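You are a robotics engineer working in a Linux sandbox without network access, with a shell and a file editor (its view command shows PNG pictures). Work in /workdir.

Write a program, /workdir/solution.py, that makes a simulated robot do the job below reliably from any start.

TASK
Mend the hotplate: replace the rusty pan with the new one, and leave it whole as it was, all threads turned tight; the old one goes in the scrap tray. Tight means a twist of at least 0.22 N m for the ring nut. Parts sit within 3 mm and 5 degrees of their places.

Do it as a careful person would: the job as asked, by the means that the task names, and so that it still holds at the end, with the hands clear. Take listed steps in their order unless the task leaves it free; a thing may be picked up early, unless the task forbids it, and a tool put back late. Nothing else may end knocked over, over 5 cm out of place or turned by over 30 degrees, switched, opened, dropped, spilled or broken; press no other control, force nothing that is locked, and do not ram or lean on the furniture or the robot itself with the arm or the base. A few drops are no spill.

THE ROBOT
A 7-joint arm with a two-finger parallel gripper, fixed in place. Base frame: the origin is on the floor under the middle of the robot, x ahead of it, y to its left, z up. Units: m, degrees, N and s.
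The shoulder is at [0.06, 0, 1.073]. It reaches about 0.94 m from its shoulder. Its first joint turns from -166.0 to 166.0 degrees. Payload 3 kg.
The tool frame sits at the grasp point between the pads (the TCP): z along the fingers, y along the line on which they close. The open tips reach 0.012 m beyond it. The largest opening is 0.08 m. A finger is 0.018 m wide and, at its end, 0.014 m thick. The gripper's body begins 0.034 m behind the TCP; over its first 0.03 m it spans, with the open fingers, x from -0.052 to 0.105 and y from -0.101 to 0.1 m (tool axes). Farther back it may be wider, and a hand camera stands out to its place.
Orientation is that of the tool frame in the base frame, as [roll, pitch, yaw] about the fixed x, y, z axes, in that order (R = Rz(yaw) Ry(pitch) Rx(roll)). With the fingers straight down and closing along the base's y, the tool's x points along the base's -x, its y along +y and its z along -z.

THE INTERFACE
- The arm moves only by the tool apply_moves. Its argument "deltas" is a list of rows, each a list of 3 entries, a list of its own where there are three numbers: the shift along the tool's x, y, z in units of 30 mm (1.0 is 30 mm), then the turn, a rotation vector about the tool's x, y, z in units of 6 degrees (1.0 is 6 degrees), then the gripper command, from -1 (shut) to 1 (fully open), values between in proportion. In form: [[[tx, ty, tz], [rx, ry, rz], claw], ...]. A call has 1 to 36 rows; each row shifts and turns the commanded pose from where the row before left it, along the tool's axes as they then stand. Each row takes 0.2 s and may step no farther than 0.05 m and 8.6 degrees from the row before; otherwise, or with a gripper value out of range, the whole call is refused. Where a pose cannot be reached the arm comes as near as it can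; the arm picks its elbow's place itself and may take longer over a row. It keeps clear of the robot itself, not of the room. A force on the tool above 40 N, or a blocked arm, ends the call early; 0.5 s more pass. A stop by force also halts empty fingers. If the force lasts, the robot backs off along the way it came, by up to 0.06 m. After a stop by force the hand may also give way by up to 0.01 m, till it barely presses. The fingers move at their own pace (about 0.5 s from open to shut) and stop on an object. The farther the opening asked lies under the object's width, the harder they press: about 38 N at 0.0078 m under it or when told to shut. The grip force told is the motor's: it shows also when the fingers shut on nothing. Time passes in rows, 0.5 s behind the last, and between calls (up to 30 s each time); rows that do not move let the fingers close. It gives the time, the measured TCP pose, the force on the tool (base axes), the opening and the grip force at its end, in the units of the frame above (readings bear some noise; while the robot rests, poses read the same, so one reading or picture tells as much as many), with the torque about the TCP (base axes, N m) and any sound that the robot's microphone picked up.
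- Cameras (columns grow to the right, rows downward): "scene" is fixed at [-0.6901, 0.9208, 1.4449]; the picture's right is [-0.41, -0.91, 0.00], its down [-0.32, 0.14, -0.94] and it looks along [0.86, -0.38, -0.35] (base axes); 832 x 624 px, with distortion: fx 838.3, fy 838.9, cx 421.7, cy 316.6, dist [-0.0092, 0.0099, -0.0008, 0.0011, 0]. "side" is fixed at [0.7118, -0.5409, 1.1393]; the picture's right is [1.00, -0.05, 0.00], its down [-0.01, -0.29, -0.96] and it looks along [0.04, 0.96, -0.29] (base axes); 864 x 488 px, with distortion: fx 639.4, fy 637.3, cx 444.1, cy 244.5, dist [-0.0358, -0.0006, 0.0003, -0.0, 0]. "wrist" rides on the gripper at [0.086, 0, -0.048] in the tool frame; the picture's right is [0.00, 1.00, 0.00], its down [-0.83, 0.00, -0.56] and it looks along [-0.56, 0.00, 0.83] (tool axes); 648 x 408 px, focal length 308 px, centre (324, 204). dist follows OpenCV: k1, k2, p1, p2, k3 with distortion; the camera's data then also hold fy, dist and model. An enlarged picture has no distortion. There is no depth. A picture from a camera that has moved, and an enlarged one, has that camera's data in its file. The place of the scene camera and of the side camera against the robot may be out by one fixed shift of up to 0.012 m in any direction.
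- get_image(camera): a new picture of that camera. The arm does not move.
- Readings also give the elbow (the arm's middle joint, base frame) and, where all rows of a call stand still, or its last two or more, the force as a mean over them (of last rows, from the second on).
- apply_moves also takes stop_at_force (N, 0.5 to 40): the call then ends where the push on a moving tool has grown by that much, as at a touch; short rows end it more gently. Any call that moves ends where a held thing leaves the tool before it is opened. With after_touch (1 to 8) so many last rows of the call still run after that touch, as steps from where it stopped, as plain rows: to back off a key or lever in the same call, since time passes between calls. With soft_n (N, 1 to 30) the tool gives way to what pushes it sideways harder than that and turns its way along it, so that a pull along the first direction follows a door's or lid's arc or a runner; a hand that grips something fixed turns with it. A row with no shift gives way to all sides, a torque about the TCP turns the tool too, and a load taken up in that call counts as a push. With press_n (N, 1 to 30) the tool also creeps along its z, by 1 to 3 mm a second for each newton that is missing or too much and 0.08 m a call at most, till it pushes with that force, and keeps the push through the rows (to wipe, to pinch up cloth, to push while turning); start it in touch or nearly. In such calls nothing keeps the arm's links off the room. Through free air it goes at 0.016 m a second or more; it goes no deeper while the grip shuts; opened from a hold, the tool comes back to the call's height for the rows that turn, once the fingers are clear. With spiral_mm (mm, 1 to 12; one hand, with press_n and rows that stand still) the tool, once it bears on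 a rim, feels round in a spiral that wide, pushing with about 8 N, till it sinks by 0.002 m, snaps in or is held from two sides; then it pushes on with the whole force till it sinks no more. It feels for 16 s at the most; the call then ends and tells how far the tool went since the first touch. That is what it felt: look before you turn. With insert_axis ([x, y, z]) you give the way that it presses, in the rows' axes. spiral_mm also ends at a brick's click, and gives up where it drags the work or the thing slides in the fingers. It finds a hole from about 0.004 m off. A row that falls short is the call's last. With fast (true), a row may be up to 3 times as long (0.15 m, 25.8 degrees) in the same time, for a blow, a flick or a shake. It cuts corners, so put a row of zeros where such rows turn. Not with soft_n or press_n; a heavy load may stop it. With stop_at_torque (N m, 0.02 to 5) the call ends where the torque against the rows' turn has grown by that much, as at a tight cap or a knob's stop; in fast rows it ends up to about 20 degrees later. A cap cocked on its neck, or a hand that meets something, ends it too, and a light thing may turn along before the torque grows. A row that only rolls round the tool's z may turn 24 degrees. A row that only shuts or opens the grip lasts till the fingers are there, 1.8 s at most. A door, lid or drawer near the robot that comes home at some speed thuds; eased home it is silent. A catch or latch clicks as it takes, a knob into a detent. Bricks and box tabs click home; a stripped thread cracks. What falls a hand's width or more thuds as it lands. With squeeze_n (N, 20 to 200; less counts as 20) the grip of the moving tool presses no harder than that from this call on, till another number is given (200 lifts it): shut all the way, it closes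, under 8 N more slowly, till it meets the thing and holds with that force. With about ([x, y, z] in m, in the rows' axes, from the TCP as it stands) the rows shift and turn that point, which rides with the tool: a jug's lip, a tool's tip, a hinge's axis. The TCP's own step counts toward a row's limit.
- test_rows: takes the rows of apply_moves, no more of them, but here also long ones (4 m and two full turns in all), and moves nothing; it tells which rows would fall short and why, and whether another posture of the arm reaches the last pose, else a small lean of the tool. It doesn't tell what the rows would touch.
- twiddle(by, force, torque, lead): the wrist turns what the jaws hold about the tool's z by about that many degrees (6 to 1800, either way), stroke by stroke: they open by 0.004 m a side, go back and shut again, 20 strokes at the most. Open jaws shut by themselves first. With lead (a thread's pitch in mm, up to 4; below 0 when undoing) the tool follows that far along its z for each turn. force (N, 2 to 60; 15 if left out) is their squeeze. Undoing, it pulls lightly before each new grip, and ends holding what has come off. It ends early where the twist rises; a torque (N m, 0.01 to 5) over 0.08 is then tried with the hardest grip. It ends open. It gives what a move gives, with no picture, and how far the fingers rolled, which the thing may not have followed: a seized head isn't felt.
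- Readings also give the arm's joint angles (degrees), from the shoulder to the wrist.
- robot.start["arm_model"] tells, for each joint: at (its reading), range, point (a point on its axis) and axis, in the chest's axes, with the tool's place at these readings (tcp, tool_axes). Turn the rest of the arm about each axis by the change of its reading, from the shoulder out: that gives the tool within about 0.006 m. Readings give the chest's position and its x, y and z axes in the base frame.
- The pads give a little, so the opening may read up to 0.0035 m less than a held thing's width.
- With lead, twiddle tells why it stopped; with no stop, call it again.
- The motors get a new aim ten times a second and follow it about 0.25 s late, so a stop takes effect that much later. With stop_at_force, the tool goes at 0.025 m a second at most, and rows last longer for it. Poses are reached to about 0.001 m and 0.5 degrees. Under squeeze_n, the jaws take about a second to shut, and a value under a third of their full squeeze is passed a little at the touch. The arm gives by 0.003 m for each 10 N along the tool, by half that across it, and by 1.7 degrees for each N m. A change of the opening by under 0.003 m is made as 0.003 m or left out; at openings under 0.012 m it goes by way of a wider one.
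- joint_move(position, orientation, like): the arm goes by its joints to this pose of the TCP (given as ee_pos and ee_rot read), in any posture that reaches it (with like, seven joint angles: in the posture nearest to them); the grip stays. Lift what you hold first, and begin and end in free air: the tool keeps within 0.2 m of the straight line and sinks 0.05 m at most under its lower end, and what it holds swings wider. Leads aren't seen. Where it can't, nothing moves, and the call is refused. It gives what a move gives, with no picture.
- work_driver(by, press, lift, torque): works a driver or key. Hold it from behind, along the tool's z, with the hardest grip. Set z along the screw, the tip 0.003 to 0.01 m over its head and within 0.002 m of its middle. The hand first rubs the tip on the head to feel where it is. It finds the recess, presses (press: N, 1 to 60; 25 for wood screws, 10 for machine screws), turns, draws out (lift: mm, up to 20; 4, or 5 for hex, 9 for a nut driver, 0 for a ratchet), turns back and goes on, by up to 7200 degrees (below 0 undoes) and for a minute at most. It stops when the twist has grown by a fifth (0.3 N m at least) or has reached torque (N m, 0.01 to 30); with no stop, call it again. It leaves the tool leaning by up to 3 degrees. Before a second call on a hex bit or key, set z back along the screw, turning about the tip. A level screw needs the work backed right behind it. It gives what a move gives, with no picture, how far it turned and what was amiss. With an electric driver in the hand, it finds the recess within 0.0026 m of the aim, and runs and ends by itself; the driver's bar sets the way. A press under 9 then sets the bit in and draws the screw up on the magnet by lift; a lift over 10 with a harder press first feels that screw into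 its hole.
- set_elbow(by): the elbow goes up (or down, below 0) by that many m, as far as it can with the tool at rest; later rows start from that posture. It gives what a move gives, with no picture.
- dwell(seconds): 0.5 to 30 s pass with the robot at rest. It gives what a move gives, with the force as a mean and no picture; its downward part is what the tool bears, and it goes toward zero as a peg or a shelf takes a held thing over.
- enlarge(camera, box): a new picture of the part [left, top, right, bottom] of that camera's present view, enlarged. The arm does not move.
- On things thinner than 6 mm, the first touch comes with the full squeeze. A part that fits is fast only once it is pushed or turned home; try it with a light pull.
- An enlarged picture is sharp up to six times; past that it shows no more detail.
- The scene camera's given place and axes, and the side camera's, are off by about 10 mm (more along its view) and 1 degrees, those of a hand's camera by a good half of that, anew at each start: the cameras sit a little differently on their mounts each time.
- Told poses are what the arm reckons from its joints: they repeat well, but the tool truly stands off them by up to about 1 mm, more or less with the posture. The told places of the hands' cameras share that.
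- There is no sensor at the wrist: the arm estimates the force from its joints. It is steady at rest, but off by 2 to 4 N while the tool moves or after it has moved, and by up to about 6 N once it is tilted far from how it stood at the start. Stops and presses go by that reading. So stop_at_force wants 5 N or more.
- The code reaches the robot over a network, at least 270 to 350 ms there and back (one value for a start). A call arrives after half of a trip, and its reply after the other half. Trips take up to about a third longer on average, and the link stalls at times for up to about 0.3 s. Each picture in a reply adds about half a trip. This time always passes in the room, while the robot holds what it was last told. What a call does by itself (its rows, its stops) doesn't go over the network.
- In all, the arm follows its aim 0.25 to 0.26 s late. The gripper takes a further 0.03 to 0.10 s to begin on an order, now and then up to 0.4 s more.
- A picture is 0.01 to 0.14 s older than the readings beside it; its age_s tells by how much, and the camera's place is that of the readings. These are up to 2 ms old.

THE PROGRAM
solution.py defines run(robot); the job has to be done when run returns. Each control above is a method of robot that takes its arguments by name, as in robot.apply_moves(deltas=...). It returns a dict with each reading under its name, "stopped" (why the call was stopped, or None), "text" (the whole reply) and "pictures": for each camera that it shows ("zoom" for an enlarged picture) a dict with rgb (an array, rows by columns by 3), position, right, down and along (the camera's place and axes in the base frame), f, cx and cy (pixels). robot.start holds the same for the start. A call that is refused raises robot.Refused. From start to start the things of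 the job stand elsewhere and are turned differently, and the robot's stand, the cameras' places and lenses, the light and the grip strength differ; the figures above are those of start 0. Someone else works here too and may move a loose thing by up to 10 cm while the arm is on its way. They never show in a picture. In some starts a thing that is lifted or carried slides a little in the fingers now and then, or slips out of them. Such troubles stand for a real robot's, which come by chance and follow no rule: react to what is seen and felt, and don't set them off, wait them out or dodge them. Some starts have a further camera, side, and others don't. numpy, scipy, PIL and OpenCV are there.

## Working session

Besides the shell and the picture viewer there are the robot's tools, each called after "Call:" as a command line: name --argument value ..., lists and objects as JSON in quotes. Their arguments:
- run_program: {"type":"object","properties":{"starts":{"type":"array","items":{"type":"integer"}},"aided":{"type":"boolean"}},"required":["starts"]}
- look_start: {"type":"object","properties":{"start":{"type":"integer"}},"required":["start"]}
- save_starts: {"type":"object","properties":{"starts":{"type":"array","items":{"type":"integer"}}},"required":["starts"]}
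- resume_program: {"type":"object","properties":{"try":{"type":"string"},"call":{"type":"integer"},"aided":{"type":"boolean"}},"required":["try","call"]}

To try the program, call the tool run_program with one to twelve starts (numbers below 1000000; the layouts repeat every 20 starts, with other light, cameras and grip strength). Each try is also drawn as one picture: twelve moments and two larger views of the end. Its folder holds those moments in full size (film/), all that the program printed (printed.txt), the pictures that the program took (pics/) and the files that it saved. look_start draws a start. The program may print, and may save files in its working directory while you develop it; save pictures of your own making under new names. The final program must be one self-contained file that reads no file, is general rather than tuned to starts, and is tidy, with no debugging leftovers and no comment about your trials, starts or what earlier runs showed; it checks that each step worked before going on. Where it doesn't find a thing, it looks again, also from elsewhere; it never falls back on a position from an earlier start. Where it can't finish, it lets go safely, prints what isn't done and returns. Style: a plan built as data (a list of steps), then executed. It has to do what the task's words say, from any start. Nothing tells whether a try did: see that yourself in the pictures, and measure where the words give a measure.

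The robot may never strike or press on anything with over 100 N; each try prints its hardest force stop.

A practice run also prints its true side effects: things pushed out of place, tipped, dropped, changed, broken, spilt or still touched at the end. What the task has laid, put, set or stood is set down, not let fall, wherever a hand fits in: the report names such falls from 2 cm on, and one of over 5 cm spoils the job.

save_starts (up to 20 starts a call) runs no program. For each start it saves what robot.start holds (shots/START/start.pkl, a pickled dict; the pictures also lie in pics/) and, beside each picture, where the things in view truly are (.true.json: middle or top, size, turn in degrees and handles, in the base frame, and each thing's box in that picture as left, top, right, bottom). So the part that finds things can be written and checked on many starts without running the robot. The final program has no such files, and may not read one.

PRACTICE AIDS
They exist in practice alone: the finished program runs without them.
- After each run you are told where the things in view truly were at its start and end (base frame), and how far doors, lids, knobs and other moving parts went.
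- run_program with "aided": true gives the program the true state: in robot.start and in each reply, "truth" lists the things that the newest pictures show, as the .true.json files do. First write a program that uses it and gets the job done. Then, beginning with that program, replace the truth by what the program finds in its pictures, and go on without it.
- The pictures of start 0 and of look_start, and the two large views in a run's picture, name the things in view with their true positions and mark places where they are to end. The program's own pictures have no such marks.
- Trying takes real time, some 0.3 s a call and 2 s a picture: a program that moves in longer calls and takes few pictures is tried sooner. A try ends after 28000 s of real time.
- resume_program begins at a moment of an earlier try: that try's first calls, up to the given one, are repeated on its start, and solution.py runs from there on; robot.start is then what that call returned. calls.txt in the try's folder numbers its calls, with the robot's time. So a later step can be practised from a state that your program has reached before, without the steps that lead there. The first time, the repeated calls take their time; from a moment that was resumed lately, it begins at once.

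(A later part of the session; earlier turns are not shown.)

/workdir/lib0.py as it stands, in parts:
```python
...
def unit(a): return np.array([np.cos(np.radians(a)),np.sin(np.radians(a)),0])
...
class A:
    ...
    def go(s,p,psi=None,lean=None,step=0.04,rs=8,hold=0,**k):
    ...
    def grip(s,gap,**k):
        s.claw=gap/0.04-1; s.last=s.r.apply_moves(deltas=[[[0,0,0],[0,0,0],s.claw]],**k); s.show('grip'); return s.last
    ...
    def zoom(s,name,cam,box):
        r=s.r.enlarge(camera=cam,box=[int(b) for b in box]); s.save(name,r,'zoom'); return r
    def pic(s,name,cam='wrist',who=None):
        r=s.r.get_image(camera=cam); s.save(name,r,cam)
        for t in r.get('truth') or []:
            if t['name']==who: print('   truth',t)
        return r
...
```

Call:
resume_program --try "008_start0" --call 106 --aided true

```text
start 0: the program ran to its end; ended at 389 s after 60 calls; force stops 0; side effects: none; picture: runs/009_start0/film.png
truly, at the start (base frame, m): hotplate middle [0.669, 0.31, 0.793], turned -49.0 degrees; new pan middle [0.817, 0.157, 0.756], turned -93.0 degrees; flame crown middle [0.67, 0.311, 0.839], turned -49.0 degrees; burner cap middle [0.67, 0.311, 0.85], turned -49.0 degrees; pot grate middle [0.67, 0.311, 0.844], turned -49.0 degrees; ring nut middle [0.67, 0.311, 0.821], turned -49.0 degrees; rusty pan middle [0.67, 0.311, 0.819], turned -49.0 degrees; scrap tray top [0.562, 0.497, 0.751], turned -48.0 degrees
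truly, at the end (base frame, m): hotplate middle [0.668, 0.31, 0.793], turned -49.0 degrees; new pan middle [0.817, 0.157, 0.756], turned -93.0 degrees; flame crown middle [0.467, 0.431, 0.757], turned -49.0 degrees; burner cap middle [0.408, 0.498, 0.755], turned -49.0 degrees; pot grate middle [0.417, 0.717, 0.769], turned -49.0 degrees; ring nut middle [0.669, 0.311, 0.821], turned 105.0 degrees; rusty pan middle [0.669, 0.311, 0.819], turned -49.0 degrees; scrap tray top [0.562, 0.497, 0.751], turned -48.0 degrees; maple pastry board middle [0.716, 0.34, 0.741], turned -48.0 degrees; scrap tray middle [0.562, 0.497, 0.759], turned -48.0 degrees; green cutting board middle [0.774, 0.406, 0.59], turned -45.0 degrees
2.2, 0.3] 0.0366 None [] [(137.0, [0.669, 0.311, 0.821]), (-49.0, [0.668, 0.31, 0.793])]
-8 [179.9, -0.6, -63.0] [0.28, -0.32, -0.14] [0.3, 2.6, 0.7] 0.0366 None [] [(146.0, [0.669, 0.311, 0.821]), (-49.0, [0.668, 0.31, 0.793])]
tighten
4 [180.0, -0.6, -66.9] [0.09, 0.44, -0.14] [3.2, 0.3, -1.1] 0.0366 None [] [(142.0, [0.669, 0.311, 0.821]), (-49.0, [0.668, 0.31, 0.793])]
8 [-180.0, -0.6, -75.1] [0.03, 0.47, 0.03] [-1.1, -2.9, 1.8] 0.0366 None [] [(134.0, [0.669, 0.311, 0.821]), (-49.0, [0.668, 0.31, 0.793])]
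8 [180.0, -0.6, -83.0] [0.37, -0.28, -0.15] [1.4, 0.1, -0.3] 0.0366 None [] [(126.0, [0.669, 0.311, 0.821]), (-49.0, [0.668, 0.31, 0.793])]
4 [179.9, -0.6, -86.9] [0.23, -0.44, 0.15] [-1.2, -1.5, 1.6] 0.0366 None [] [(122.0, [0.669, 0.311, 0.821]), (-49.0, [0.668, 0.31, 0.793])]
4 [179.9, -0.6, -90.5] [0.27, -0.53, 0.12] [-0.6, -0.2, -0.6] 0.0363 None [] [(119.0, [0.669, 0.311, 0.821]), (-49.0, [0.668, 0.31, 0.793])]
4 [180.0, -0.7, -94.5] [0.01, 0.06, -0.21] [1.8, 0.3, 0.2] 0.0366 None [] [(115.0, [0.669, 0.311, 0.821]), (-49.0, [0.668, 0.31, 0.793])]
4 [-180.0, -0.7, -98.1] [0.17, -0.32, 0.39] [-0.3, -0.1, 0.6] 0.0366 None [] [(112.0, [0.669, 0.311, 0.821]), (-49.0, [0.668, 0.31, 0.793])]
4 [180.0, -0.8, -101.9] [0.3, 0.4, 0.35] [0.6, -1.6, 0.8] 0.0366 None [] [(109.0, [0.669, 0.311, 0.821]), (-49.0, [0.668, 0.31, 0.793])]
4 [180.0, -0.5, -105.9] [0.15, -0.04, 0.79] [-0.3, -0.5, 0.9] 0.0366 None [] [(106.0, [0.669, 0.311, 0.821]), (-49.0, [0.668, 0.31, 0.793])]
4 [-179.9, -0.6, -109.9] [-0.14, -0.31, 0.14] [0.3, 0.3, 0.6] 0.037 None [] [(106.0, [0.669, 0.311, 0.821]), (-49.0, [0.668, 0.31, 0.793])]
4 [-179.9, -0.7, -114.0] [-0.12, -0.34, -0.11] [0.4, 1.0, -0.2] 0.0374 None [] [(106.0, [0.669, 0.311, 0.821]), (-49.0, [0.668, 0.31, 0.793])]
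4 [-179.9, -0.7, -118.2] [-0.01, -0.19, -0.06] [2.1, 0.0, -0.8] 0.0374 None [] [(106.0, [0.669, 0.311, 0.821]), (-49.0, [0.668, 0.31, 0.793])]
4 [-179.9, -0.4, -122.4] [0.34, 0.18, 0.2] [-0.3, 0.0, 0.8] 0.0374 None [] [(105.0, [0.669, 0.311, 0.821]), (-49.0, [0.668, 0.31, 0.793])]
4 [-179.6, -0.4, -126.7] [0.12, -0.27, -0.38] [1.1, 0.9, -0.9] 0.0374 None [] [(105.0, [0.669, 0.311, 0.821]), (-49.0, [0.668, 0.31, 0.793])]
4 [-179.6, -0.4, -130.9] [0.19, 0.28, -0.42] [-0.2, 1.2, 0.3] 0.0366 None [] [(105.0, [0.669, 0.311, 0.821]), (-49.0, [0.668, 0.31, 0.793])]
grip 389.0 [0.6677, 0.311, 0.8273] [-179.6, -0.4, -131.1] F [-1.3, 0.4, 0.1] M [0.04, -0.08, -0.3] gap 0.0548 0.1 None
     | mean force: [-1.23, 0.67, 0.11]
```

```bash
cd /workdir; cut -c1-220 runs/009_start0/printed.txt
```

```text
free
3 [-179.7, -0.6, -106.1] [0.01, 0.02, -0.06] [0.5, -1.2, -0.8] 0.0555 None [] [(107.0, [0.669, 0.311, 0.821]), (-49.0, [0.668, 0.31, 0.793])]
3 [-179.7, -0.6, -108.9] [0.02, 0.16, 0.04] [0.5, -0.1, 0.7] 0.0555 None [] [(107.0, [0.669, 0.311, 0.821]), (-49.0, [0.668, 0.31, 0.793])]
3 [-179.7, -0.6, -111.9] [0.05, 0.1, -0.1] [-0.7, 0.3, -0.2] 0.0555 None [] [(107.0, [0.669, 0.311, 0.821]), (-49.0, [0.668, 0.31, 0.793])]
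-3 [-179.7, -0.6, -109.1] [0.07, 0.2, -0.25] [0.4, -0.8, 0.2] 0.0555 None [] [(107.0, [0.669, 0.311, 0.821]), (-49.0, [0.668, 0.31, 0.793])]
-3 [-179.7, -0.6, -106.3] [0.08, 0.02, -0.16] [0.9, -0.5, 0.4] 0.0555 None [] [(107.0, [0.669, 0.311, 0.821]), (-49.0, [0.668, 0.31, 0.793])]
-3 [-179.6, -0.6, -103.1] [0.01, -0.07, -0.21] [-0.1, -0.3, -0.1] 0.0555 None [] [(107.0, [0.669, 0.311, 0.821]), (-49.0, [0.668, 0.31, 0.793])]
grip 331.5 [0.6677, 0.3109, 0.8279] [-179.8, -0.6, -103.0] F [0.4, 0.0, 0.3] M [-0.08, -0.43, -0.43] gap 0.0366 38.0 None
     | mean force: [-0.23, -0.36, 0.5]
undo
-1 [-179.9, -0.5, -102.4] [0.0, -0.54, -0.69] [-0.3, 0.7, 0.2] 0.0366 None [] [(107.0, [0.669, 0.311, 0.821]), (-49.0, [0.668, 0.31, 0.793])]
-1 [-180.0, -0.5, -101.8] [-0.11, 0.32, -0.72] [1.7, 1.0, 0.1] 0.0366 None [] [(107.0, [0.669, 0.311, 0.821]), (-49.0, [0.668, 0.31, 0.793])]
-2 [-180.0, -0.5, -99.9] [0.18, -0.09, -0.9] [1.6, -0.8, 0.6] 0.0366 None [] [(108.0, [0.669, 0.311, 0.821]), (-49.0, [0.668, 0.31, 0.793])]
-4 [180.0, -0.5, -95.8] [0.19, 0.33, -0.35] [-1.4, -1.6, 2.9] 0.0366 None [] [(112.0, [0.669, 0.311, 0.821]), (-49.0, [0.668, 0.31, 0.793])]
-8 [180.0, -0.5, -87.5] [0.06, -0.32, -0.46] [-0.2, -0.2, -0.3] 0.0366 None [] [(120.0, [0.669, 0.311, 0.821]), (-49.0, [0.668, 0.31, 0.793])]
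-8 [-180.0, -0.6, -79.2] [0.07, 0.15, -0.24] [1.4, -0.5, 1.4] 0.0366 None [] [(129.0, [0.669, 0.311, 0.821]), (-49.0, [0.668, 0.31, 0.793])]
-8 [179.9, -0.6, -70.9] [0.18, -0.12, -0.1] [1.3, 2.2, 0.3] 0.0366 None [] [(137.0, [0.669, 0.311, 0.821]), (-49.0, [0.668, 0.31, 0.793])]
-8 [179.9, -0.6, -63.0] [0.28, -0.32, -0.14] [0.3, 2.6, 0.7] 0.0366 None [] [(146.0, [0.669, 0.311, 0.821]), (-49.0, [0.668, 0.31, 0.793])]
tighten
4 [180.0, -0.6, -66.9] [0.09, 0.44, -0.14] [3.2, 0.3, -1.1] 0.0366 None [] [(142.0, [0.669, 0.311, 0.821]), (-49.0, [0.668, 0.31, 0.793])]
8 [-180.0, -0.6, -75.1] [0.03, 0.47, 0.03] [-1.1, -2.9, 1.8] 0.0366 None [] [(134.0, [0.669, 0.311, 0.821]), (-49.0, [0.668, 0.31, 0.793])]
8 [180.0, -0.6, -83.0] [0.37, -0.28, -0.15] [1.4, 0.1, -0.3] 0.0366 None [] [(126.0, [0.669, 0.311, 0.821]), (-49.0, [0.668, 0.31, 0.793])]
4 [179.9, -0.6, -86.9] [0.23, -0.44, 0.15] [-1.2, -1.5, 1.6] 0.0366 None [] [(122.0, [0.669, 0.311, 0.821]), (-49.0, [0.668, 0.31, 0.793])]
4 [179.9, -0.6, -90.5] [0.27, -0.53, 0.12] [-0.6, -0.2, -0.6] 0.0363 None [] [(119.0, [0.669, 0.311, 0.821]), (-49.0, [0.668, 0.31, 0.793])]
4 [180.0, -0.7, -94.5] [0.01, 0.06, -0.21] [1.8, 0.3, 0.2] 0.0366 None [] [(115.0, [0.669, 0.311, 0.821]), (-49.0, [0.668, 0.31, 0.793])]
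4 [-180.0, -0.7, -98.1] [0.17, -0.32, 0.39] [-0.3, -0.1, 0.6] 0.0366 None [] [(112.0, [0.669, 0.311, 0.821]), (-49.0, [0.668, 0.31, 0.793])]
4 [180.0, -0.8, -101.9] [0.3, 0.4, 0.35] [0.6, -1.6, 0.8] 0.0366 None [] [(109.0, [0.669, 0.311, 0.821]), (-49.0, [0.668, 0.31, 0.793])]
4 [180.0, -0.5, -105.9] [0.15, -0.04, 0.79] [-0.3, -0.5, 0.9] 0.0366 None [] [(106.0, [0.669, 0.311, 0.821]), (-49.0, [0.668, 0.31, 0.793])]
4 [-179.9, -0.6, -109.9] [-0.14, -0.31, 0.14] [0.3, 0.3, 0.6] 0.037 None [] [(106.0, [0.669, 0.311, 0.821]), (-49.0, [0.668, 0.31, 0.793])]
4 [-179.9, -0.7, -114.0] [-0.12, -0.34, -0.11] [0.4, 1.0, -0.2] 0.0374 None [] [(106.0, [0.669, 0.311, 0.821]), (-49.0, [0.668, 0.31, 0.793])]
4 [-179.9, -0.7, -118.2] [-0.01, -0.19, -0.06] [2.1, 0.0, -0.8] 0.0374 None [] [(106.0, [0.669, 0.311, 0.821]), (-49.0, [0.668, 0.31, 0.793])]
4 [-179.9, -0.4, -122.4] [0.34, 0.18, 0.2] [-0.3, 0.0, 0.8] 0.0374 None [] [(105.0, [0.669, 0.311, 0.821]), (-49.0, [0.668, 0.31, 0.793])]
4 [-179.6, -0.4, -126.7] [0.12, -0.27, -0.38] [1.1, 0.9, -0.9] 0.0374 None [] [(105.0, [0.669, 0.311, 0.821]), (-49.0, [0.668, 0.31, 0.793])]
4 [-179.6, -0.4, -130.9] [0.19, 0.28, -0.42] [-0.2, 1.2, 0.3] 0.0366 None [] [(105.0, [0.669, 0.311, 0.821]), (-49.0, [0.668, 0.31, 0.793])]
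grip 389.0 [0.6677, 0.311, 0.8273] [-179.6, -0.4, -131.1] F [-1.3, 0.4, 0.1] M [0.04, -0.08, -0.3] gap 0.0548 0.1 None
     | mean force: [-1.23, 0.67, 0.11]
```

```bash
cd /workdir; cat lib0.py > solution.py; cat >> solution.py <<'E'
def run(robot):
    a=A(robot); a.show=lambda t: print(t,a.last['stopped'],'reach' in a.last['text'],a.last['joint angles']) 
    T={t['name']:t for t in robot.start['truth']}
    c=np.array(T['ring nut']['centre'])*[1,1,0]; hy=T['hotplate']['yaw']
    S=np.array([0.06,0,0]); az=np.degrees(np.arctan2(a.p[1],a.p[0]-0.06))
    a.go(S+0.42*unit(az)+1.25*Z,az,(0,10,0)); a.pic('o0')
    psi=hy+90; back=unit(psi); right=unit(hy)
    a.go(c-0.25*back+1.22*Z,psi,(0,12,0)); a.pic('o1')
    a.go(c-0.25*back-0.33*right+1.18*Z,psi,(0,12,0)); a.pic('o2')
    k=0
    for dpsi,off,z,lean in [(0,0.04,1.02,(0,0,0)),(-80,0.01,0.98,(0,0,0)),(0,0.01,0.98,(0,0,0)),(80,0.01,0.98,(0,0,0)),(160,0.01,0.98,(0,0,0)),(90,0.05,0.98,(25,0,0)),(0,0.09,0.98,(0,-20,0)),(0,0.01,0.93,(0,0,0))]:
        a.go(c-off*back+z*Z,psi+dpsi,lean); a.pic('c%d'%k); k+=1
    a.zoom('fl','wrist',[80,270,300,408]); a.zoom('fr','wrist',[348,270,568,408])
    a.grip(0.014); a.zoom('fm','wrist',[214,270,434,408])
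E
```

```text
(no output)
```

Call:
run_program --starts '[0,1,2,3,4,5,6,7,8,9]' --aided true

```text
start 0: the program ran to its end; ended at 39 s after 26 calls; force stops 0; side effects: none; picture: runs/010_start0/film.png
truly, at the start (base frame, m): hotplate middle [0.669, 0.31, 0.793], turned -49.0 degrees; new pan middle [0.817, 0.157, 0.756], turned -93.0 degrees; flame crown middle [0.67, 0.311, 0.839], turned -49.0 degrees; burner cap middle [0.67, 0.311, 0.85], turned -49.0 degrees; pot grate middle [0.67, 0.311, 0.844], turned -49.0 degrees; ring nut middle [0.67, 0.311, 0.821], turned -49.0 degrees; rusty pan middle [0.67, 0.311, 0.819], turned -49.0 degrees; scrap tray top [0.562, 0.497, 0.751], turned -48.0 degrees
truly, at the end (base frame, m): hotplate middle [0.669, 0.31, 0.793], turned -49.0 degrees; new pan middle [0.817, 0.157, 0.756], turned -93.0 degrees; flame crown middle [0.67, 0.311, 0.839], turned -49.0 degrees; burner cap middle [0.67, 0.311, 0.85], turned -49.0 degrees; pot grate middle [0.67, 0.311, 0.844], turned -49.0 degrees; ring nut middle [0.67, 0.311, 0.821], turned -49.0 degrees; rusty pan middle [0.67, 0.311, 0.819], turned -49.0 degrees; scrap tray top [0.562, 0.497, 0.751], turned -48.0 degrees; maple pastry board middle [0.716, 0.34, 0.741], turned -48.0 degrees; scrap tray middle [0.562, 0.497, 0.759], turned -48.0 degrees; green cutting board middle [0.774, 0.406, 0.59], turned -45.0 degrees
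go None False [31.8, -17.6, -2.9, 109.6, -0.9, 98.2, 0.9]
go None False [30.2, -12.8, -8.0, 108.9, -5.3, 95.4, -18.6]
go None False [43.1, -13.9, 15.8, 115.3, 7.3, 89.7, 16.3]
go None False [28.1, 19.6, -2.1, 99.6, 0.9, 61.1, -15.7]
go None False [36.9, 27.4, -11.8, 94.5, 6.1, 59.0, 62.3]
go None False [25.8, 27.0, 1.2, 94.5, -0.8, 58.5, -14.0]
go None False [16.7, 27.5, 12.0, 94.3, -6.5, 59.1, -90.4]
go None False [5.7, 29.2, 25.2, 94.3, -14.1, 59.8, -165.9]
go None False [5.3, 14.1, 20.6, 124.6, 6.5, 18.2, -112.1]
go None False [17.3, 8.1, 7.5, 129.3, 11.4, 23.9, -25.7]
go None False [26.2, 30.4, 0.7, 96.8, -0.7, 52.8, -13.5]
grip None False [26.2, 30.3, 0.7, 97.1, -0.6, 52.4, -13.5]

start 1: the program ran to its end; ended at 40 s after 26 calls; force stops 0; side effects: none; picture: runs/010_start1/film.png
truly, at the start (base frame, m): hotplate middle [0.536, 0.332, 0.793], turned -45.0 degrees; new pan middle [0.604, 0.136, 0.756], turned 141.0 degrees; flame crown middle [0.537, 0.333, 0.839], turned -45.0 degrees; burner cap middle [0.537, 0.333, 0.85], turned -45.0 degrees; pot grate middle [0.537, 0.333, 0.844], turned -45.0 degrees; ring nut middle [0.537, 0.333, 0.821], turned -45.0 degrees; rusty pan middle [0.537, 0.333, 0.819], turned -45.0 degrees; scrap tray top [0.352, 0.464, 0.751], turned -45.0 degrees
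truly, at the end (base frame, m): hotplate middle [0.536, 0.332, 0.793], turned -45.0 degrees; new pan middle [0.604, 0.136, 0.756], turned 141.0 degrees; flame crown middle [0.537, 0.333, 0.839], turned -45.0 degrees; burner cap middle [0.537, 0.333, 0.85], turned -45.0 degrees; pot grate middle [0.537, 0.333, 0.844], turned -45.0 degrees; ring nut middle [0.537, 0.333, 0.821], turned -45.0 degrees; rusty pan middle [0.537, 0.333, 0.819], turned -45.0 degrees; scrap tray top [0.352, 0.464, 0.751], turned -45.0 degrees; maple pastry board middle [0.514, 0.315, 0.741], turned -45.0 degrees; scrap tray middle [0.352, 0.464, 0.759], turned -45.0 degrees; leaflet middle [0.928, 0.406, 0.868], turned -61.0 degrees
go None False [4.6, -17.8, -7.6, 109.6, -2.1, 98.0, 1.9]
go None False [21.5, -31.8, 6.1, 125.7, -0.8, 97.4, -19.1]
go None False [32.4, -29.4, 35.5, 123.8, 20.2, 92.8, 16.3]
go None False [14.7, 2.4, 19.7, 123.4, -0.9, 54.5, -9.9]
go None False [19.8, 10.3, 15.4, 119.9, -3.4, 50.2, 72.0]
go None False [13.4, 10.9, 22.0, 119.6, -5.3, 50.7, -6.7]
go None False [6.5, 11.5, 29.1, 119.6, -7.2, 50.6, -85.6]
go None False [-1.2, 12.4, 37.3, 119.8, -9.9, 50.6, -163.4]
go None False [-2.8, -2.4, 38.6, 144.5, 22.4, 13.6, -119.4]
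go None False [-9.6, -10.3, 44.9, 148.3, 29.3, 21.5, -34.5]
go None False [-8.9, 20.5, 45.1, 121.0, -20.1, 46.0, 3.8]
grip None False [-9.0, 20.4, 45.1, 121.2, -20.0, 45.9, 3.6]

start 2: the program ran to its end; ended at 38 s after 26 calls; force stops 0; side effects: none; picture: runs/010_start2/film.png
truly, at the start (base frame, m): hotplate middle [0.569, 0.302, 0.793], turned -43.0 degrees; new pan middle [0.706, 0.136, 0.756], turned -43.0 degrees; flame crown middle [0.57, 0.303, 0.839], turned -43.0 degrees; burner cap middle [0.57, 0.303, 0.85], turned -43.0 degrees; pot grate middle [0.57, 0.303, 0.844], turned -43.0 degrees; ring nut middle [0.57, 0.303, 0.821], turned -43.0 degrees; rusty pan middle [0.57, 0.303, 0.819], turned -43.0 degrees; scrap tray top [0.427, 0.464, 0.751], turned -46.0 degrees
truly, at the end (base frame, m): hotplate middle [0.569, 0.302, 0.793], turned -43.0 degrees; new pan middle [0.706, 0.136, 0.756], turned -43.0 degrees; flame crown middle [0.57, 0.303, 0.839], turned -43.0 degrees; burner cap middle [0.57, 0.303, 0.85], turned -43.0 degrees; pot grate middle [0.57, 0.303, 0.844], turned -43.0 degrees; ring nut middle [0.57, 0.303, 0.821], turned -43.0 degrees; rusty pan middle [0.57, 0.303, 0.819], turned -43.0 degrees; scrap tray top [0.427, 0.464, 0.751], turned -46.0 degrees; maple pastry board middle [0.587, 0.313, 0.741], turned -46.0 degrees; scrap tray middle [0.427, 0.464, 0.759], turned -46.0 degrees; green cutting board middle [0.668, 0.371, 0.59], turned -45.0 degrees; leaflet middle [0.963, 0.457, 0.868], turned -59.0 degrees
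go None False [-8.1, -17.8, -0.8, 109.6, -0.1, 98.2, 0.3]
go None False [9.8, -28.9, 9.8, 123.5, -1.2, 95.6, -29.2]
go None False [22.1, -38.6, 36.9, 128.3, 22.7, 96.6, 3.4]
go None False [3.6, 4.8, 26.3, 121.0, -2.6, 54.9, -15.6]
go None False [11.4, 12.6, 19.9, 117.1, -5.4, 51.4, 67.4]
go None False [1.1, 13.7, 30.7, 117.1, -9.2, 51.6, -10.4]
go None False [-7.1, 15.2, 39.4, 116.9, -12.5, 52.0, -87.9]
go None False [-19.2, 18.7, 52.4, 116.9, -18.7, 52.9, -163.9]
go None False [-26.4, 0.0, 57.0, 141.6, 26.5, 15.6, -130.6]
go None False [-29.4, -9.4, 58.7, 144.7, 34.2, 24.6, -45.9]
go None False [-17.7, 24.9, 50.4, 118.3, -25.8, 48.3, 1.1]
grip None False [-17.7, 24.9, 50.4, 118.3, -25.8, 48.2, 1.0]

start 3: the program ran to its end; ended at 39 s after 26 calls; force stops 0; side effects: none; picture: runs/010_start3/film.png
truly, at the start (base frame, m): hotplate middle [0.503, 0.362, 0.793], turned -52.0 degrees; new pan middle [0.675, 0.257, 0.756], turned -44.0 degrees; flame crown middle [0.504, 0.362, 0.839], turned -52.0 degrees; burner cap middle [0.504, 0.362, 0.85], turned -52.0 degrees; pot grate middle [0.504, 0.362, 0.844], turned -52.0 degrees; ring nut middle [0.504, 0.362, 0.821], turned -52.0 degrees; rusty pan middle [0.504, 0.362, 0.819], turned -52.0 degrees; maple pastry board middle [0.538, 0.396, 0.741], turned -44.0 degrees
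truly, at the end (base frame, m): hotplate middle [0.503, 0.362, 0.793], turned -52.0 degrees; new pan middle [0.675, 0.257, 0.756], turned -44.0 degrees; flame crown middle [0.504, 0.362, 0.839], turned -52.0 degrees; burner cap middle [0.504, 0.362, 0.85], turned -52.0 degrees; pot grate middle [0.504, 0.362, 0.844], turned -52.0 degrees; ring nut middle [0.504, 0.362, 0.821], turned -52.0 degrees; rusty pan middle [0.504, 0.362, 0.819], turned -52.0 degrees; scrap tray top [0.374, 0.542, 0.751], turned -44.0 degrees; maple pastry board middle [0.538, 0.396, 0.741], turned -44.0 degrees; scrap tray middle [0.374, 0.542, 0.759], turned -44.0 degrees
go None False [28.3, -18.0, -6.2, 109.8, -1.7, 97.8, 2.0]
go None False [37.0, -34.1, 2.2, 127.5, 1.1, 98.5, 0.9]
go None False [45.9, -12.8, 31.8, 113.0, 14.0, 87.7, 36.7]
go None False [27.4, 1.0, 11.9, 125.0, -0.1, 54.4, 1.2]
go None False [30.3, 8.6, 9.2, 122.0, -2.2, 49.4, 82.9]
go None False [24.5, 8.9, 15.2, 121.9, -3.3, 49.5, 3.6]
go None False [18.4, 9.2, 21.4, 121.8, -4.3, 49.6, -76.1]
go None False [11.9, 9.7, 28.0, 121.7, -5.8, 49.8, -154.7]
go None False [9.3, -4.0, 30.8, 147.4, 4.6, 11.1, -91.7]
go None False [4.2, -11.6, 37.8, 151.4, 17.1, 18.5, -10.6]
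go None False [3.7, 16.5, 36.3, 123.3, -14.1, 44.3, 11.1]
grip None False [3.6, 16.4, 36.3, 123.5, -14.0, 44.0, 11.0]

start 4: the program ran to its end; ended at 39 s after 26 calls; force stops 0; side effects: none; picture: runs/010_start4/film.png
truly, at the start (base frame, m): hotplate middle [0.631, 0.349, 0.793], turned -43.0 degrees; new pan middle [0.814, 0.232, 0.756], turned -39.0 degrees; flame crown middle [0.632, 0.349, 0.839], turned -43.0 degrees; burner cap middle [0.632, 0.349, 0.85], turned -43.0 degrees; pot grate middle [0.632, 0.349, 0.844], turned -43.0 degrees; ring nut middle [0.632, 0.349, 0.821], turned -43.0 degrees; rusty pan middle [0.632, 0.349, 0.819], turned -43.0 degrees; scrap tray top [0.439, 0.454, 0.751], turned -44.0 degrees; maple pastry board middle [0.605, 0.309, 0.741], turned -44.0 degrees; scrap tray middle [0.439, 0.454, 0.759], turned -44.0 degrees
truly, at the end (base frame, m): hotplate middle [0.631, 0.349, 0.793], turned -43.0 degrees; new pan middle [0.814, 0.232, 0.756], turned -39.0 degrees; flame crown middle [0.632, 0.349, 0.839], turned -43.0 degrees; burner cap middle [0.632, 0.349, 0.85], turned -43.0 degrees; pot grate middle [0.632, 0.349, 0.844], turned -43.0 degrees; ring nut middle [0.632, 0.349, 0.821], turned -43.0 degrees; rusty pan middle [0.632, 0.349, 0.819], turned -43.0 degrees; scrap tray top [0.439, 0.454, 0.751], turned -44.0 degrees; maple pastry board middle [0.605, 0.309, 0.741], turned -44.0 degrees; scrap tray middle [0.439, 0.454, 0.759], turned -44.0 degrees; leaflet middle [1.032, 0.384, 0.868], turned -47.0 degrees
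go None False [20.3, -17.8, -0.9, 109.7, 0.0, 97.8, 0.2]
go None False [24.6, -15.3, 0.1, 111.5, -4.5, 94.8, -22.6]
go None False [37.7, -19.4, 24.2, 119.2, 10.4, 90.4, 11.7]
go None False [21.8, 17.2, 9.7, 103.5, -3.4, 59.8, -14.3]
go None False [33.6, 24.2, -2.8, 99.0, 1.4, 56.8, 63.2]
go None False [23.2, 24.7, 9.2, 98.5, -4.6, 57.3, -13.3]
go None False [12.6, 25.7, 21.4, 98.7, -10.8, 57.5, -89.4]
go None False [1.9, 28.6, 34.2, 98.1, -18.4, 59.0, -165.0]
go None False [-0.8, 12.9, 30.8, 127.4, 4.8, 17.9, -113.2]
go None False [10.9, 6.5, 17.9, 131.6, 11.1, 23.8, -28.1]
go None False [20.0, 28.8, 12.7, 100.4, -7.8, 52.0, -10.9]
grip None False [19.9, 28.6, 12.8, 100.7, -7.7, 51.6, -11.0]

start 5: the program ran to its end; ended at 36 s after 26 calls; force stops 0; side effects: none; picture: runs/010_start5/film.png
truly, at the start (base frame, m): hotplate middle [0.656, 0.342, 0.793], turned -48.0 degrees; new pan middle [0.77, 0.177, 0.756], turned 130.0 degrees; flame crown middle [0.657, 0.343, 0.839], turned -48.0 degrees; burner cap middle [0.657, 0.343, 0.85], turned -48.0 degrees; pot grate middle [0.657, 0.343, 0.844], turned -48.0 degrees; ring nut middle [0.657, 0.343, 0.821], turned -48.0 degrees; rusty pan middle [0.657, 0.343, 0.819], turned -48.0 degrees; scrap tray top [0.528, 0.527, 0.751], turned -47.0 degrees
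truly, at the end (base frame, m): hotplate middle [0.656, 0.342, 0.793], turned -48.0 degrees; new pan middle [0.77, 0.177, 0.756], turned 130.0 degrees; flame crown middle [0.657, 0.343, 0.839], turned -48.0 degrees; burner cap middle [0.657, 0.343, 0.85], turned -48.0 degrees; pot grate middle [0.657, 0.343, 0.844], turned -48.0 degrees; ring nut middle [0.657, 0.343, 0.821], turned -48.0 degrees; rusty pan middle [0.657, 0.343, 0.819], turned -48.0 degrees; scrap tray top [0.528, 0.527, 0.751], turned -47.0 degrees; maple pastry board middle [0.686, 0.374, 0.741], turned -47.0 degrees; scrap tray middle [0.528, 0.527, 0.759], turned -47.0 degrees
go None False [36.4, -17.7, -3.5, 109.5, -0.8, 98.1, 0.7]
go None False [34.2, -12.7, -8.4, 108.7, -4.7, 95.5, -15.7]
go None False [47.1, -10.9, 15.2, 112.3, 6.7, 89.7, 19.0]
go None False [32.4, 20.0, -3.7, 99.0, 1.3, 61.0, -13.8]
go None False [40.8, 28.1, -13.2, 93.5, 7.2, 59.1, 63.7]
go None False [29.7, 27.5, 0.0, 93.6, -0.1, 58.9, -12.3]
go None False [20.2, 27.8, 11.3, 93.8, -5.9, 58.7, -88.8]
go None False [9.3, 29.7, 24.5, 93.5, -14.1, 59.8, -164.3]
go None False [11.7, 14.1, 17.2, 124.0, 5.7, 18.3, -109.3]
go None False [23.6, 8.6, 4.4, 128.8, 10.4, 23.5, -23.1]
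go None False [28.5, 31.2, 1.4, 95.3, -1.0, 53.7, -11.8]
grip None False [28.4, 31.1, 1.5, 95.6, -0.9, 53.4, -11.8]

start 6: the program ran to its end; ended at 41 s after 26 calls; force stops 0; side effects: none; picture: runs/010_start6/film.png
truly, at the start (base frame, m): hotplate middle [0.591, 0.336, 0.793], turned -42.0 degrees; new pan middle [0.828, 0.26, 0.756], turned -82.0 degrees; flame crown middle [0.592, 0.337, 0.839], turned -42.0 degrees; burner cap middle [0.592, 0.337, 0.85], turned -42.0 degrees; pot grate middle [0.592, 0.337, 0.844], turned -42.0 degrees; ring nut middle [0.592, 0.337, 0.821], turned -42.0 degrees; rusty pan middle [0.592, 0.337, 0.819], turned -42.0 degrees; scrap tray top [0.462, 0.503, 0.751], turned -46.0 degrees
truly, at the end (base frame, m): hotplate middle [0.591, 0.336, 0.793], turned -42.0 degrees; new pan middle [0.828, 0.26, 0.756], turned -82.0 degrees; flame crown middle [0.592, 0.337, 0.839], turned -42.0 degrees; burner cap middle [0.592, 0.337, 0.85], turned -42.0 degrees; pot grate middle [0.592, 0.337, 0.844], turned -42.0 degrees; ring nut middle [0.592, 0.337, 0.821], turned -42.0 degrees; rusty pan middle [0.592, 0.337, 0.819], turned -42.0 degrees; scrap tray top [0.462, 0.503, 0.751], turned -46.0 degrees; maple pastry board middle [0.622, 0.352, 0.741], turned -46.0 degrees; scrap tray middle [0.462, 0.503, 0.759], turned -46.0 degrees
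go None False [90.2, -17.9, -7.8, 109.6, -1.9, 98.0, 2.1]
go None False [71.0, -28.6, -35.5, 117.2, -17.9, 98.8, -8.1]
go None False [82.1, -23.4, -10.0, 124.6, 1.0, 89.5, 25.3]
go None False [65.3, 12.6, -35.8, 112.9, 8.7, 57.3, -22.7]
go None False [71.6, 23.6, -43.4, 108.2, 19.5, 55.9, 51.5]
go None False [60.4, 20.3, -30.6, 108.5, 12.5, 54.5, -24.2]
go None False [50.6, 18.6, -19.8, 108.7, 7.3, 53.9, -100.7]
go None False [41.1, 17.7, -9.6, 109.0, 3.8, 53.4, -178.4]
go None False [42.0, 5.5, -9.7, 134.7, 25.8, 17.1, -128.7]
go None False [45.4, 0.1, -15.4, 139.5, 16.8, 22.0, -32.6]
go None False [51.2, 23.0, -20.3, 110.7, 10.3, 48.1, -22.5]
grip None False [51.2, 22.9, -20.3, 110.9, 10.3, 47.8, -22.5]

start 7: the program ran to its end; ended at 37 s after 26 calls; force stops 0; side effects: none; picture: runs/010_start7/film.png
truly, at the start (base frame, m): hotplate middle [0.608, 0.281, 0.793], turned -46.0 degrees; new pan middle [0.74, 0.157, 0.756], turned -46.0 degrees; flame crown middle [0.608, 0.282, 0.839], turned -46.0 degrees; burner cap middle [0.608, 0.282, 0.85], turned -46.0 degrees; pot grate middle [0.608, 0.282, 0.844], turned -46.0 degrees; ring nut middle [0.608, 0.282, 0.821], turned -46.0 degrees; rusty pan middle [0.608, 0.282, 0.819], turned -46.0 degrees
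truly, at the end (base frame, m): hotplate middle [0.608, 0.281, 0.793], turned -46.0 degrees; new pan middle [0.74, 0.157, 0.756], turned -46.0 degrees; flame crown middle [0.608, 0.282, 0.839], turned -46.0 degrees; burner cap middle [0.608, 0.282, 0.85], turned -46.0 degrees; pot grate middle [0.608, 0.282, 0.844], turned -46.0 degrees; ring nut middle [0.608, 0.282, 0.821], turned -46.0 degrees; rusty pan middle [0.608, 0.282, 0.819], turned -46.0 degrees; scrap tray top [0.447, 0.451, 0.751], turned -46.0 degrees; maple pastry board middle [0.608, 0.301, 0.741], turned -46.0 degrees; scrap tray middle [0.447, 0.451, 0.759], turned -46.0 degrees; leaflet middle [0.946, 0.461, 0.868], turned -26.0 degrees
go None False [-13.8, -17.9, 0.5, 109.9, 0.0, 97.7, -0.1]
go None False [4.4, -24.9, 11.8, 119.9, -1.0, 94.8, -29.5]
go None False [17.2, -35.3, 37.2, 126.5, 21.0, 95.2, 2.5]
go None False [-0.9, 9.3, 28.0, 115.7, -5.0, 56.5, -14.5]
go None False [9.2, 16.5, 18.8, 111.7, -6.3, 53.1, 67.2]
go None False [-1.5, 17.9, 30.5, 111.6, -11.3, 53.4, -9.9]
go None False [-11.0, 20.2, 40.9, 111.4, -16.1, 54.3, -86.7]
go None False [-23.2, 25.5, 54.9, 111.0, -24.9, 56.3, -160.8]
go None False [-33.8, 6.7, 59.3, 137.9, 9.5, 15.1, -118.3]
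go None False [-24.0, -2.4, 48.8, 141.4, 21.5, 22.5, -37.4]
go None False [-9.9, 25.2, 39.4, 113.0, -21.3, 49.3, -3.1]
grip None False [-10.1, 25.1, 39.4, 113.3, -21.2, 48.7, -3.1]

start 8: the program ran to its end; ended at 41 s after 26 calls; force stops 0; side effects: none; picture: runs/010_start8/film.png
truly, at the start (base frame, m): hotplate middle [0.566, 0.281, 0.793], turned -50.0 degrees; new pan middle [0.791, 0.206, 0.756], turned 138.0 degrees; flame crown middle [0.567, 0.282, 0.839], turned -50.0 degrees; burner cap middle [0.567, 0.282, 0.85], turned -50.0 degrees; pot grate middle [0.567, 0.282, 0.844], turned -50.0 degrees; ring nut middle [0.567, 0.282, 0.821], turned -50.0 degrees; rusty pan middle [0.567, 0.282, 0.819], turned -50.0 degrees; scrap tray top [0.45, 0.469, 0.751], turned -47.0 degrees; scrap tray middle [0.45, 0.469, 0.759], turned -47.0 degrees; maple pastry board middle [0.608, 0.315, 0.741], turned -47.0 degrees
truly, at the end (base frame, m): hotplate middle [0.566, 0.281, 0.793], turned -50.0 degrees; new pan middle [0.791, 0.206, 0.756], turned 138.0 degrees; flame crown middle [0.567, 0.282, 0.839], turned -50.0 degrees; burner cap middle [0.567, 0.282, 0.85], turned -50.0 degrees; pot grate middle [0.567, 0.282, 0.844], turned -50.0 degrees; ring nut middle [0.567, 0.282, 0.821], turned -50.0 degrees; rusty pan middle [0.567, 0.282, 0.819], turned -50.0 degrees; scrap tray top [0.45, 0.469, 0.751], turned -47.0 degrees; maple pastry board middle [0.608, 0.315, 0.741], turned -47.0 degrees; scrap tray middle [0.45, 0.469, 0.759], turned -47.0 degrees; green cutting board middle [0.668, 0.371, 0.59], turned -45.0 degrees
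go None False [44.6, -17.8, -2.2, 109.6, -0.6, 98.1, 0.7]
go None False [39.2, -32.6, -11.9, 125.7, -8.4, 98.2, -10.7]
go None False [51.0, -25.5, 16.7, 125.7, 12.1, 90.0, 24.1]
go None False [31.9, 2.0, -3.5, 123.9, -0.2, 54.2, -11.6]
go None False [34.4, 9.7, -5.7, 120.2, 1.3, 50.4, 67.8]
go None False [32.0, 9.8, -3.2, 120.0, 0.6, 50.4, -11.5]
go None False [25.0, 9.8, 4.0, 120.0, -0.9, 50.4, -90.5]
go None False [18.0, 9.9, 11.2, 120.2, -2.4, 50.2, -169.6]
go None False [17.4, -2.1, 12.3, 144.9, 22.1, 13.5, -120.5]
go None False [11.3, -8.3, 16.9, 149.3, 18.4, 20.1, -27.5]
go None False [14.2, 14.8, 15.0, 122.2, -5.5, 43.7, -7.3]
grip None False [14.2, 14.7, 15.0, 122.3, -5.4, 43.5, -7.4]

start 9: the program ran to its end; ended at 44 s after 26 calls; force stops 0; side effects: none; picture: runs/010_start9/film.png
truly, at the start (base frame, m): hotplate middle [0.619, 0.46, 0.793], turned -40.0 degrees; new pan middle [0.783, 0.357, 0.756], turned -45.0 degrees; flame crown middle [0.619, 0.461, 0.839], turned -40.0 degrees; burner cap middle [0.619, 0.461, 0.85], turned -40.0 degrees; pot grate middle [0.619, 0.461, 0.844], turned -40.0 degrees; ring nut middle [0.619, 0.461, 0.821], turned -40.0 degrees; rusty pan middle [0.619, 0.461, 0.819], turned -40.0 degrees; scrap tray top [0.484, 0.645, 0.751], turned -45.0 degrees
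truly, at the end (base frame, m): hotplate middle [0.619, 0.46, 0.793], turned -40.0 degrees; new pan middle [0.783, 0.357, 0.756], turned -45.0 degrees; flame crown middle [0.619, 0.461, 0.839], turned -40.0 degrees; burner cap middle [0.619, 0.461, 0.85], turned -40.0 degrees; pot grate middle [0.619, 0.461, 0.844], turned -40.0 degrees; ring nut middle [0.619, 0.461, 0.821], turned -40.0 degrees; rusty pan middle [0.619, 0.461, 0.819], turned -40.0 degrees; scrap tray top [0.484, 0.645, 0.751], turned -45.0 degrees; maple pastry board middle [0.648, 0.498, 0.741], turned -45.0 degrees; scrap tray middle [0.484, 0.645, 0.759], turned -45.0 degrees
go None False [90.9, -17.8, -7.6, 109.6, -1.9, 98.1, 1.6]
go None False [72.2, -8.1, -34.0, 102.3, -6.6, 96.2, -11.2]
go None False [82.7, -3.5, -10.9, 104.7, 3.8, 89.9, 21.4]
go None False [60.5, 29.4, -26.9, 88.2, 13.9, 66.2, -19.3]
go None False [67.3, 40.6, -37.7, 81.5, 25.5, 66.6, 56.2]
go None False [58.9, 37.0, -25.8, 82.2, 17.0, 64.6, -19.9]
go None False [49.1, 35.0, -12.6, 82.4, 7.9, 63.6, -95.1]
go None False [38.8, 34.3, 0.8, 82.7, -0.6, 62.9, -170.5]
go None False [45.1, 19.0, -6.3, 115.7, 18.0, 21.8, -115.7]
go None False [61.8, 15.2, -24.1, 120.9, 21.9, 27.0, -28.6]
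go None False [57.3, 39.9, -23.1, 84.6, 17.0, 59.0, -19.8]
grip None False [57.3, 40.0, -23.1, 84.4, 17.0, 59.1, -19.8]
```

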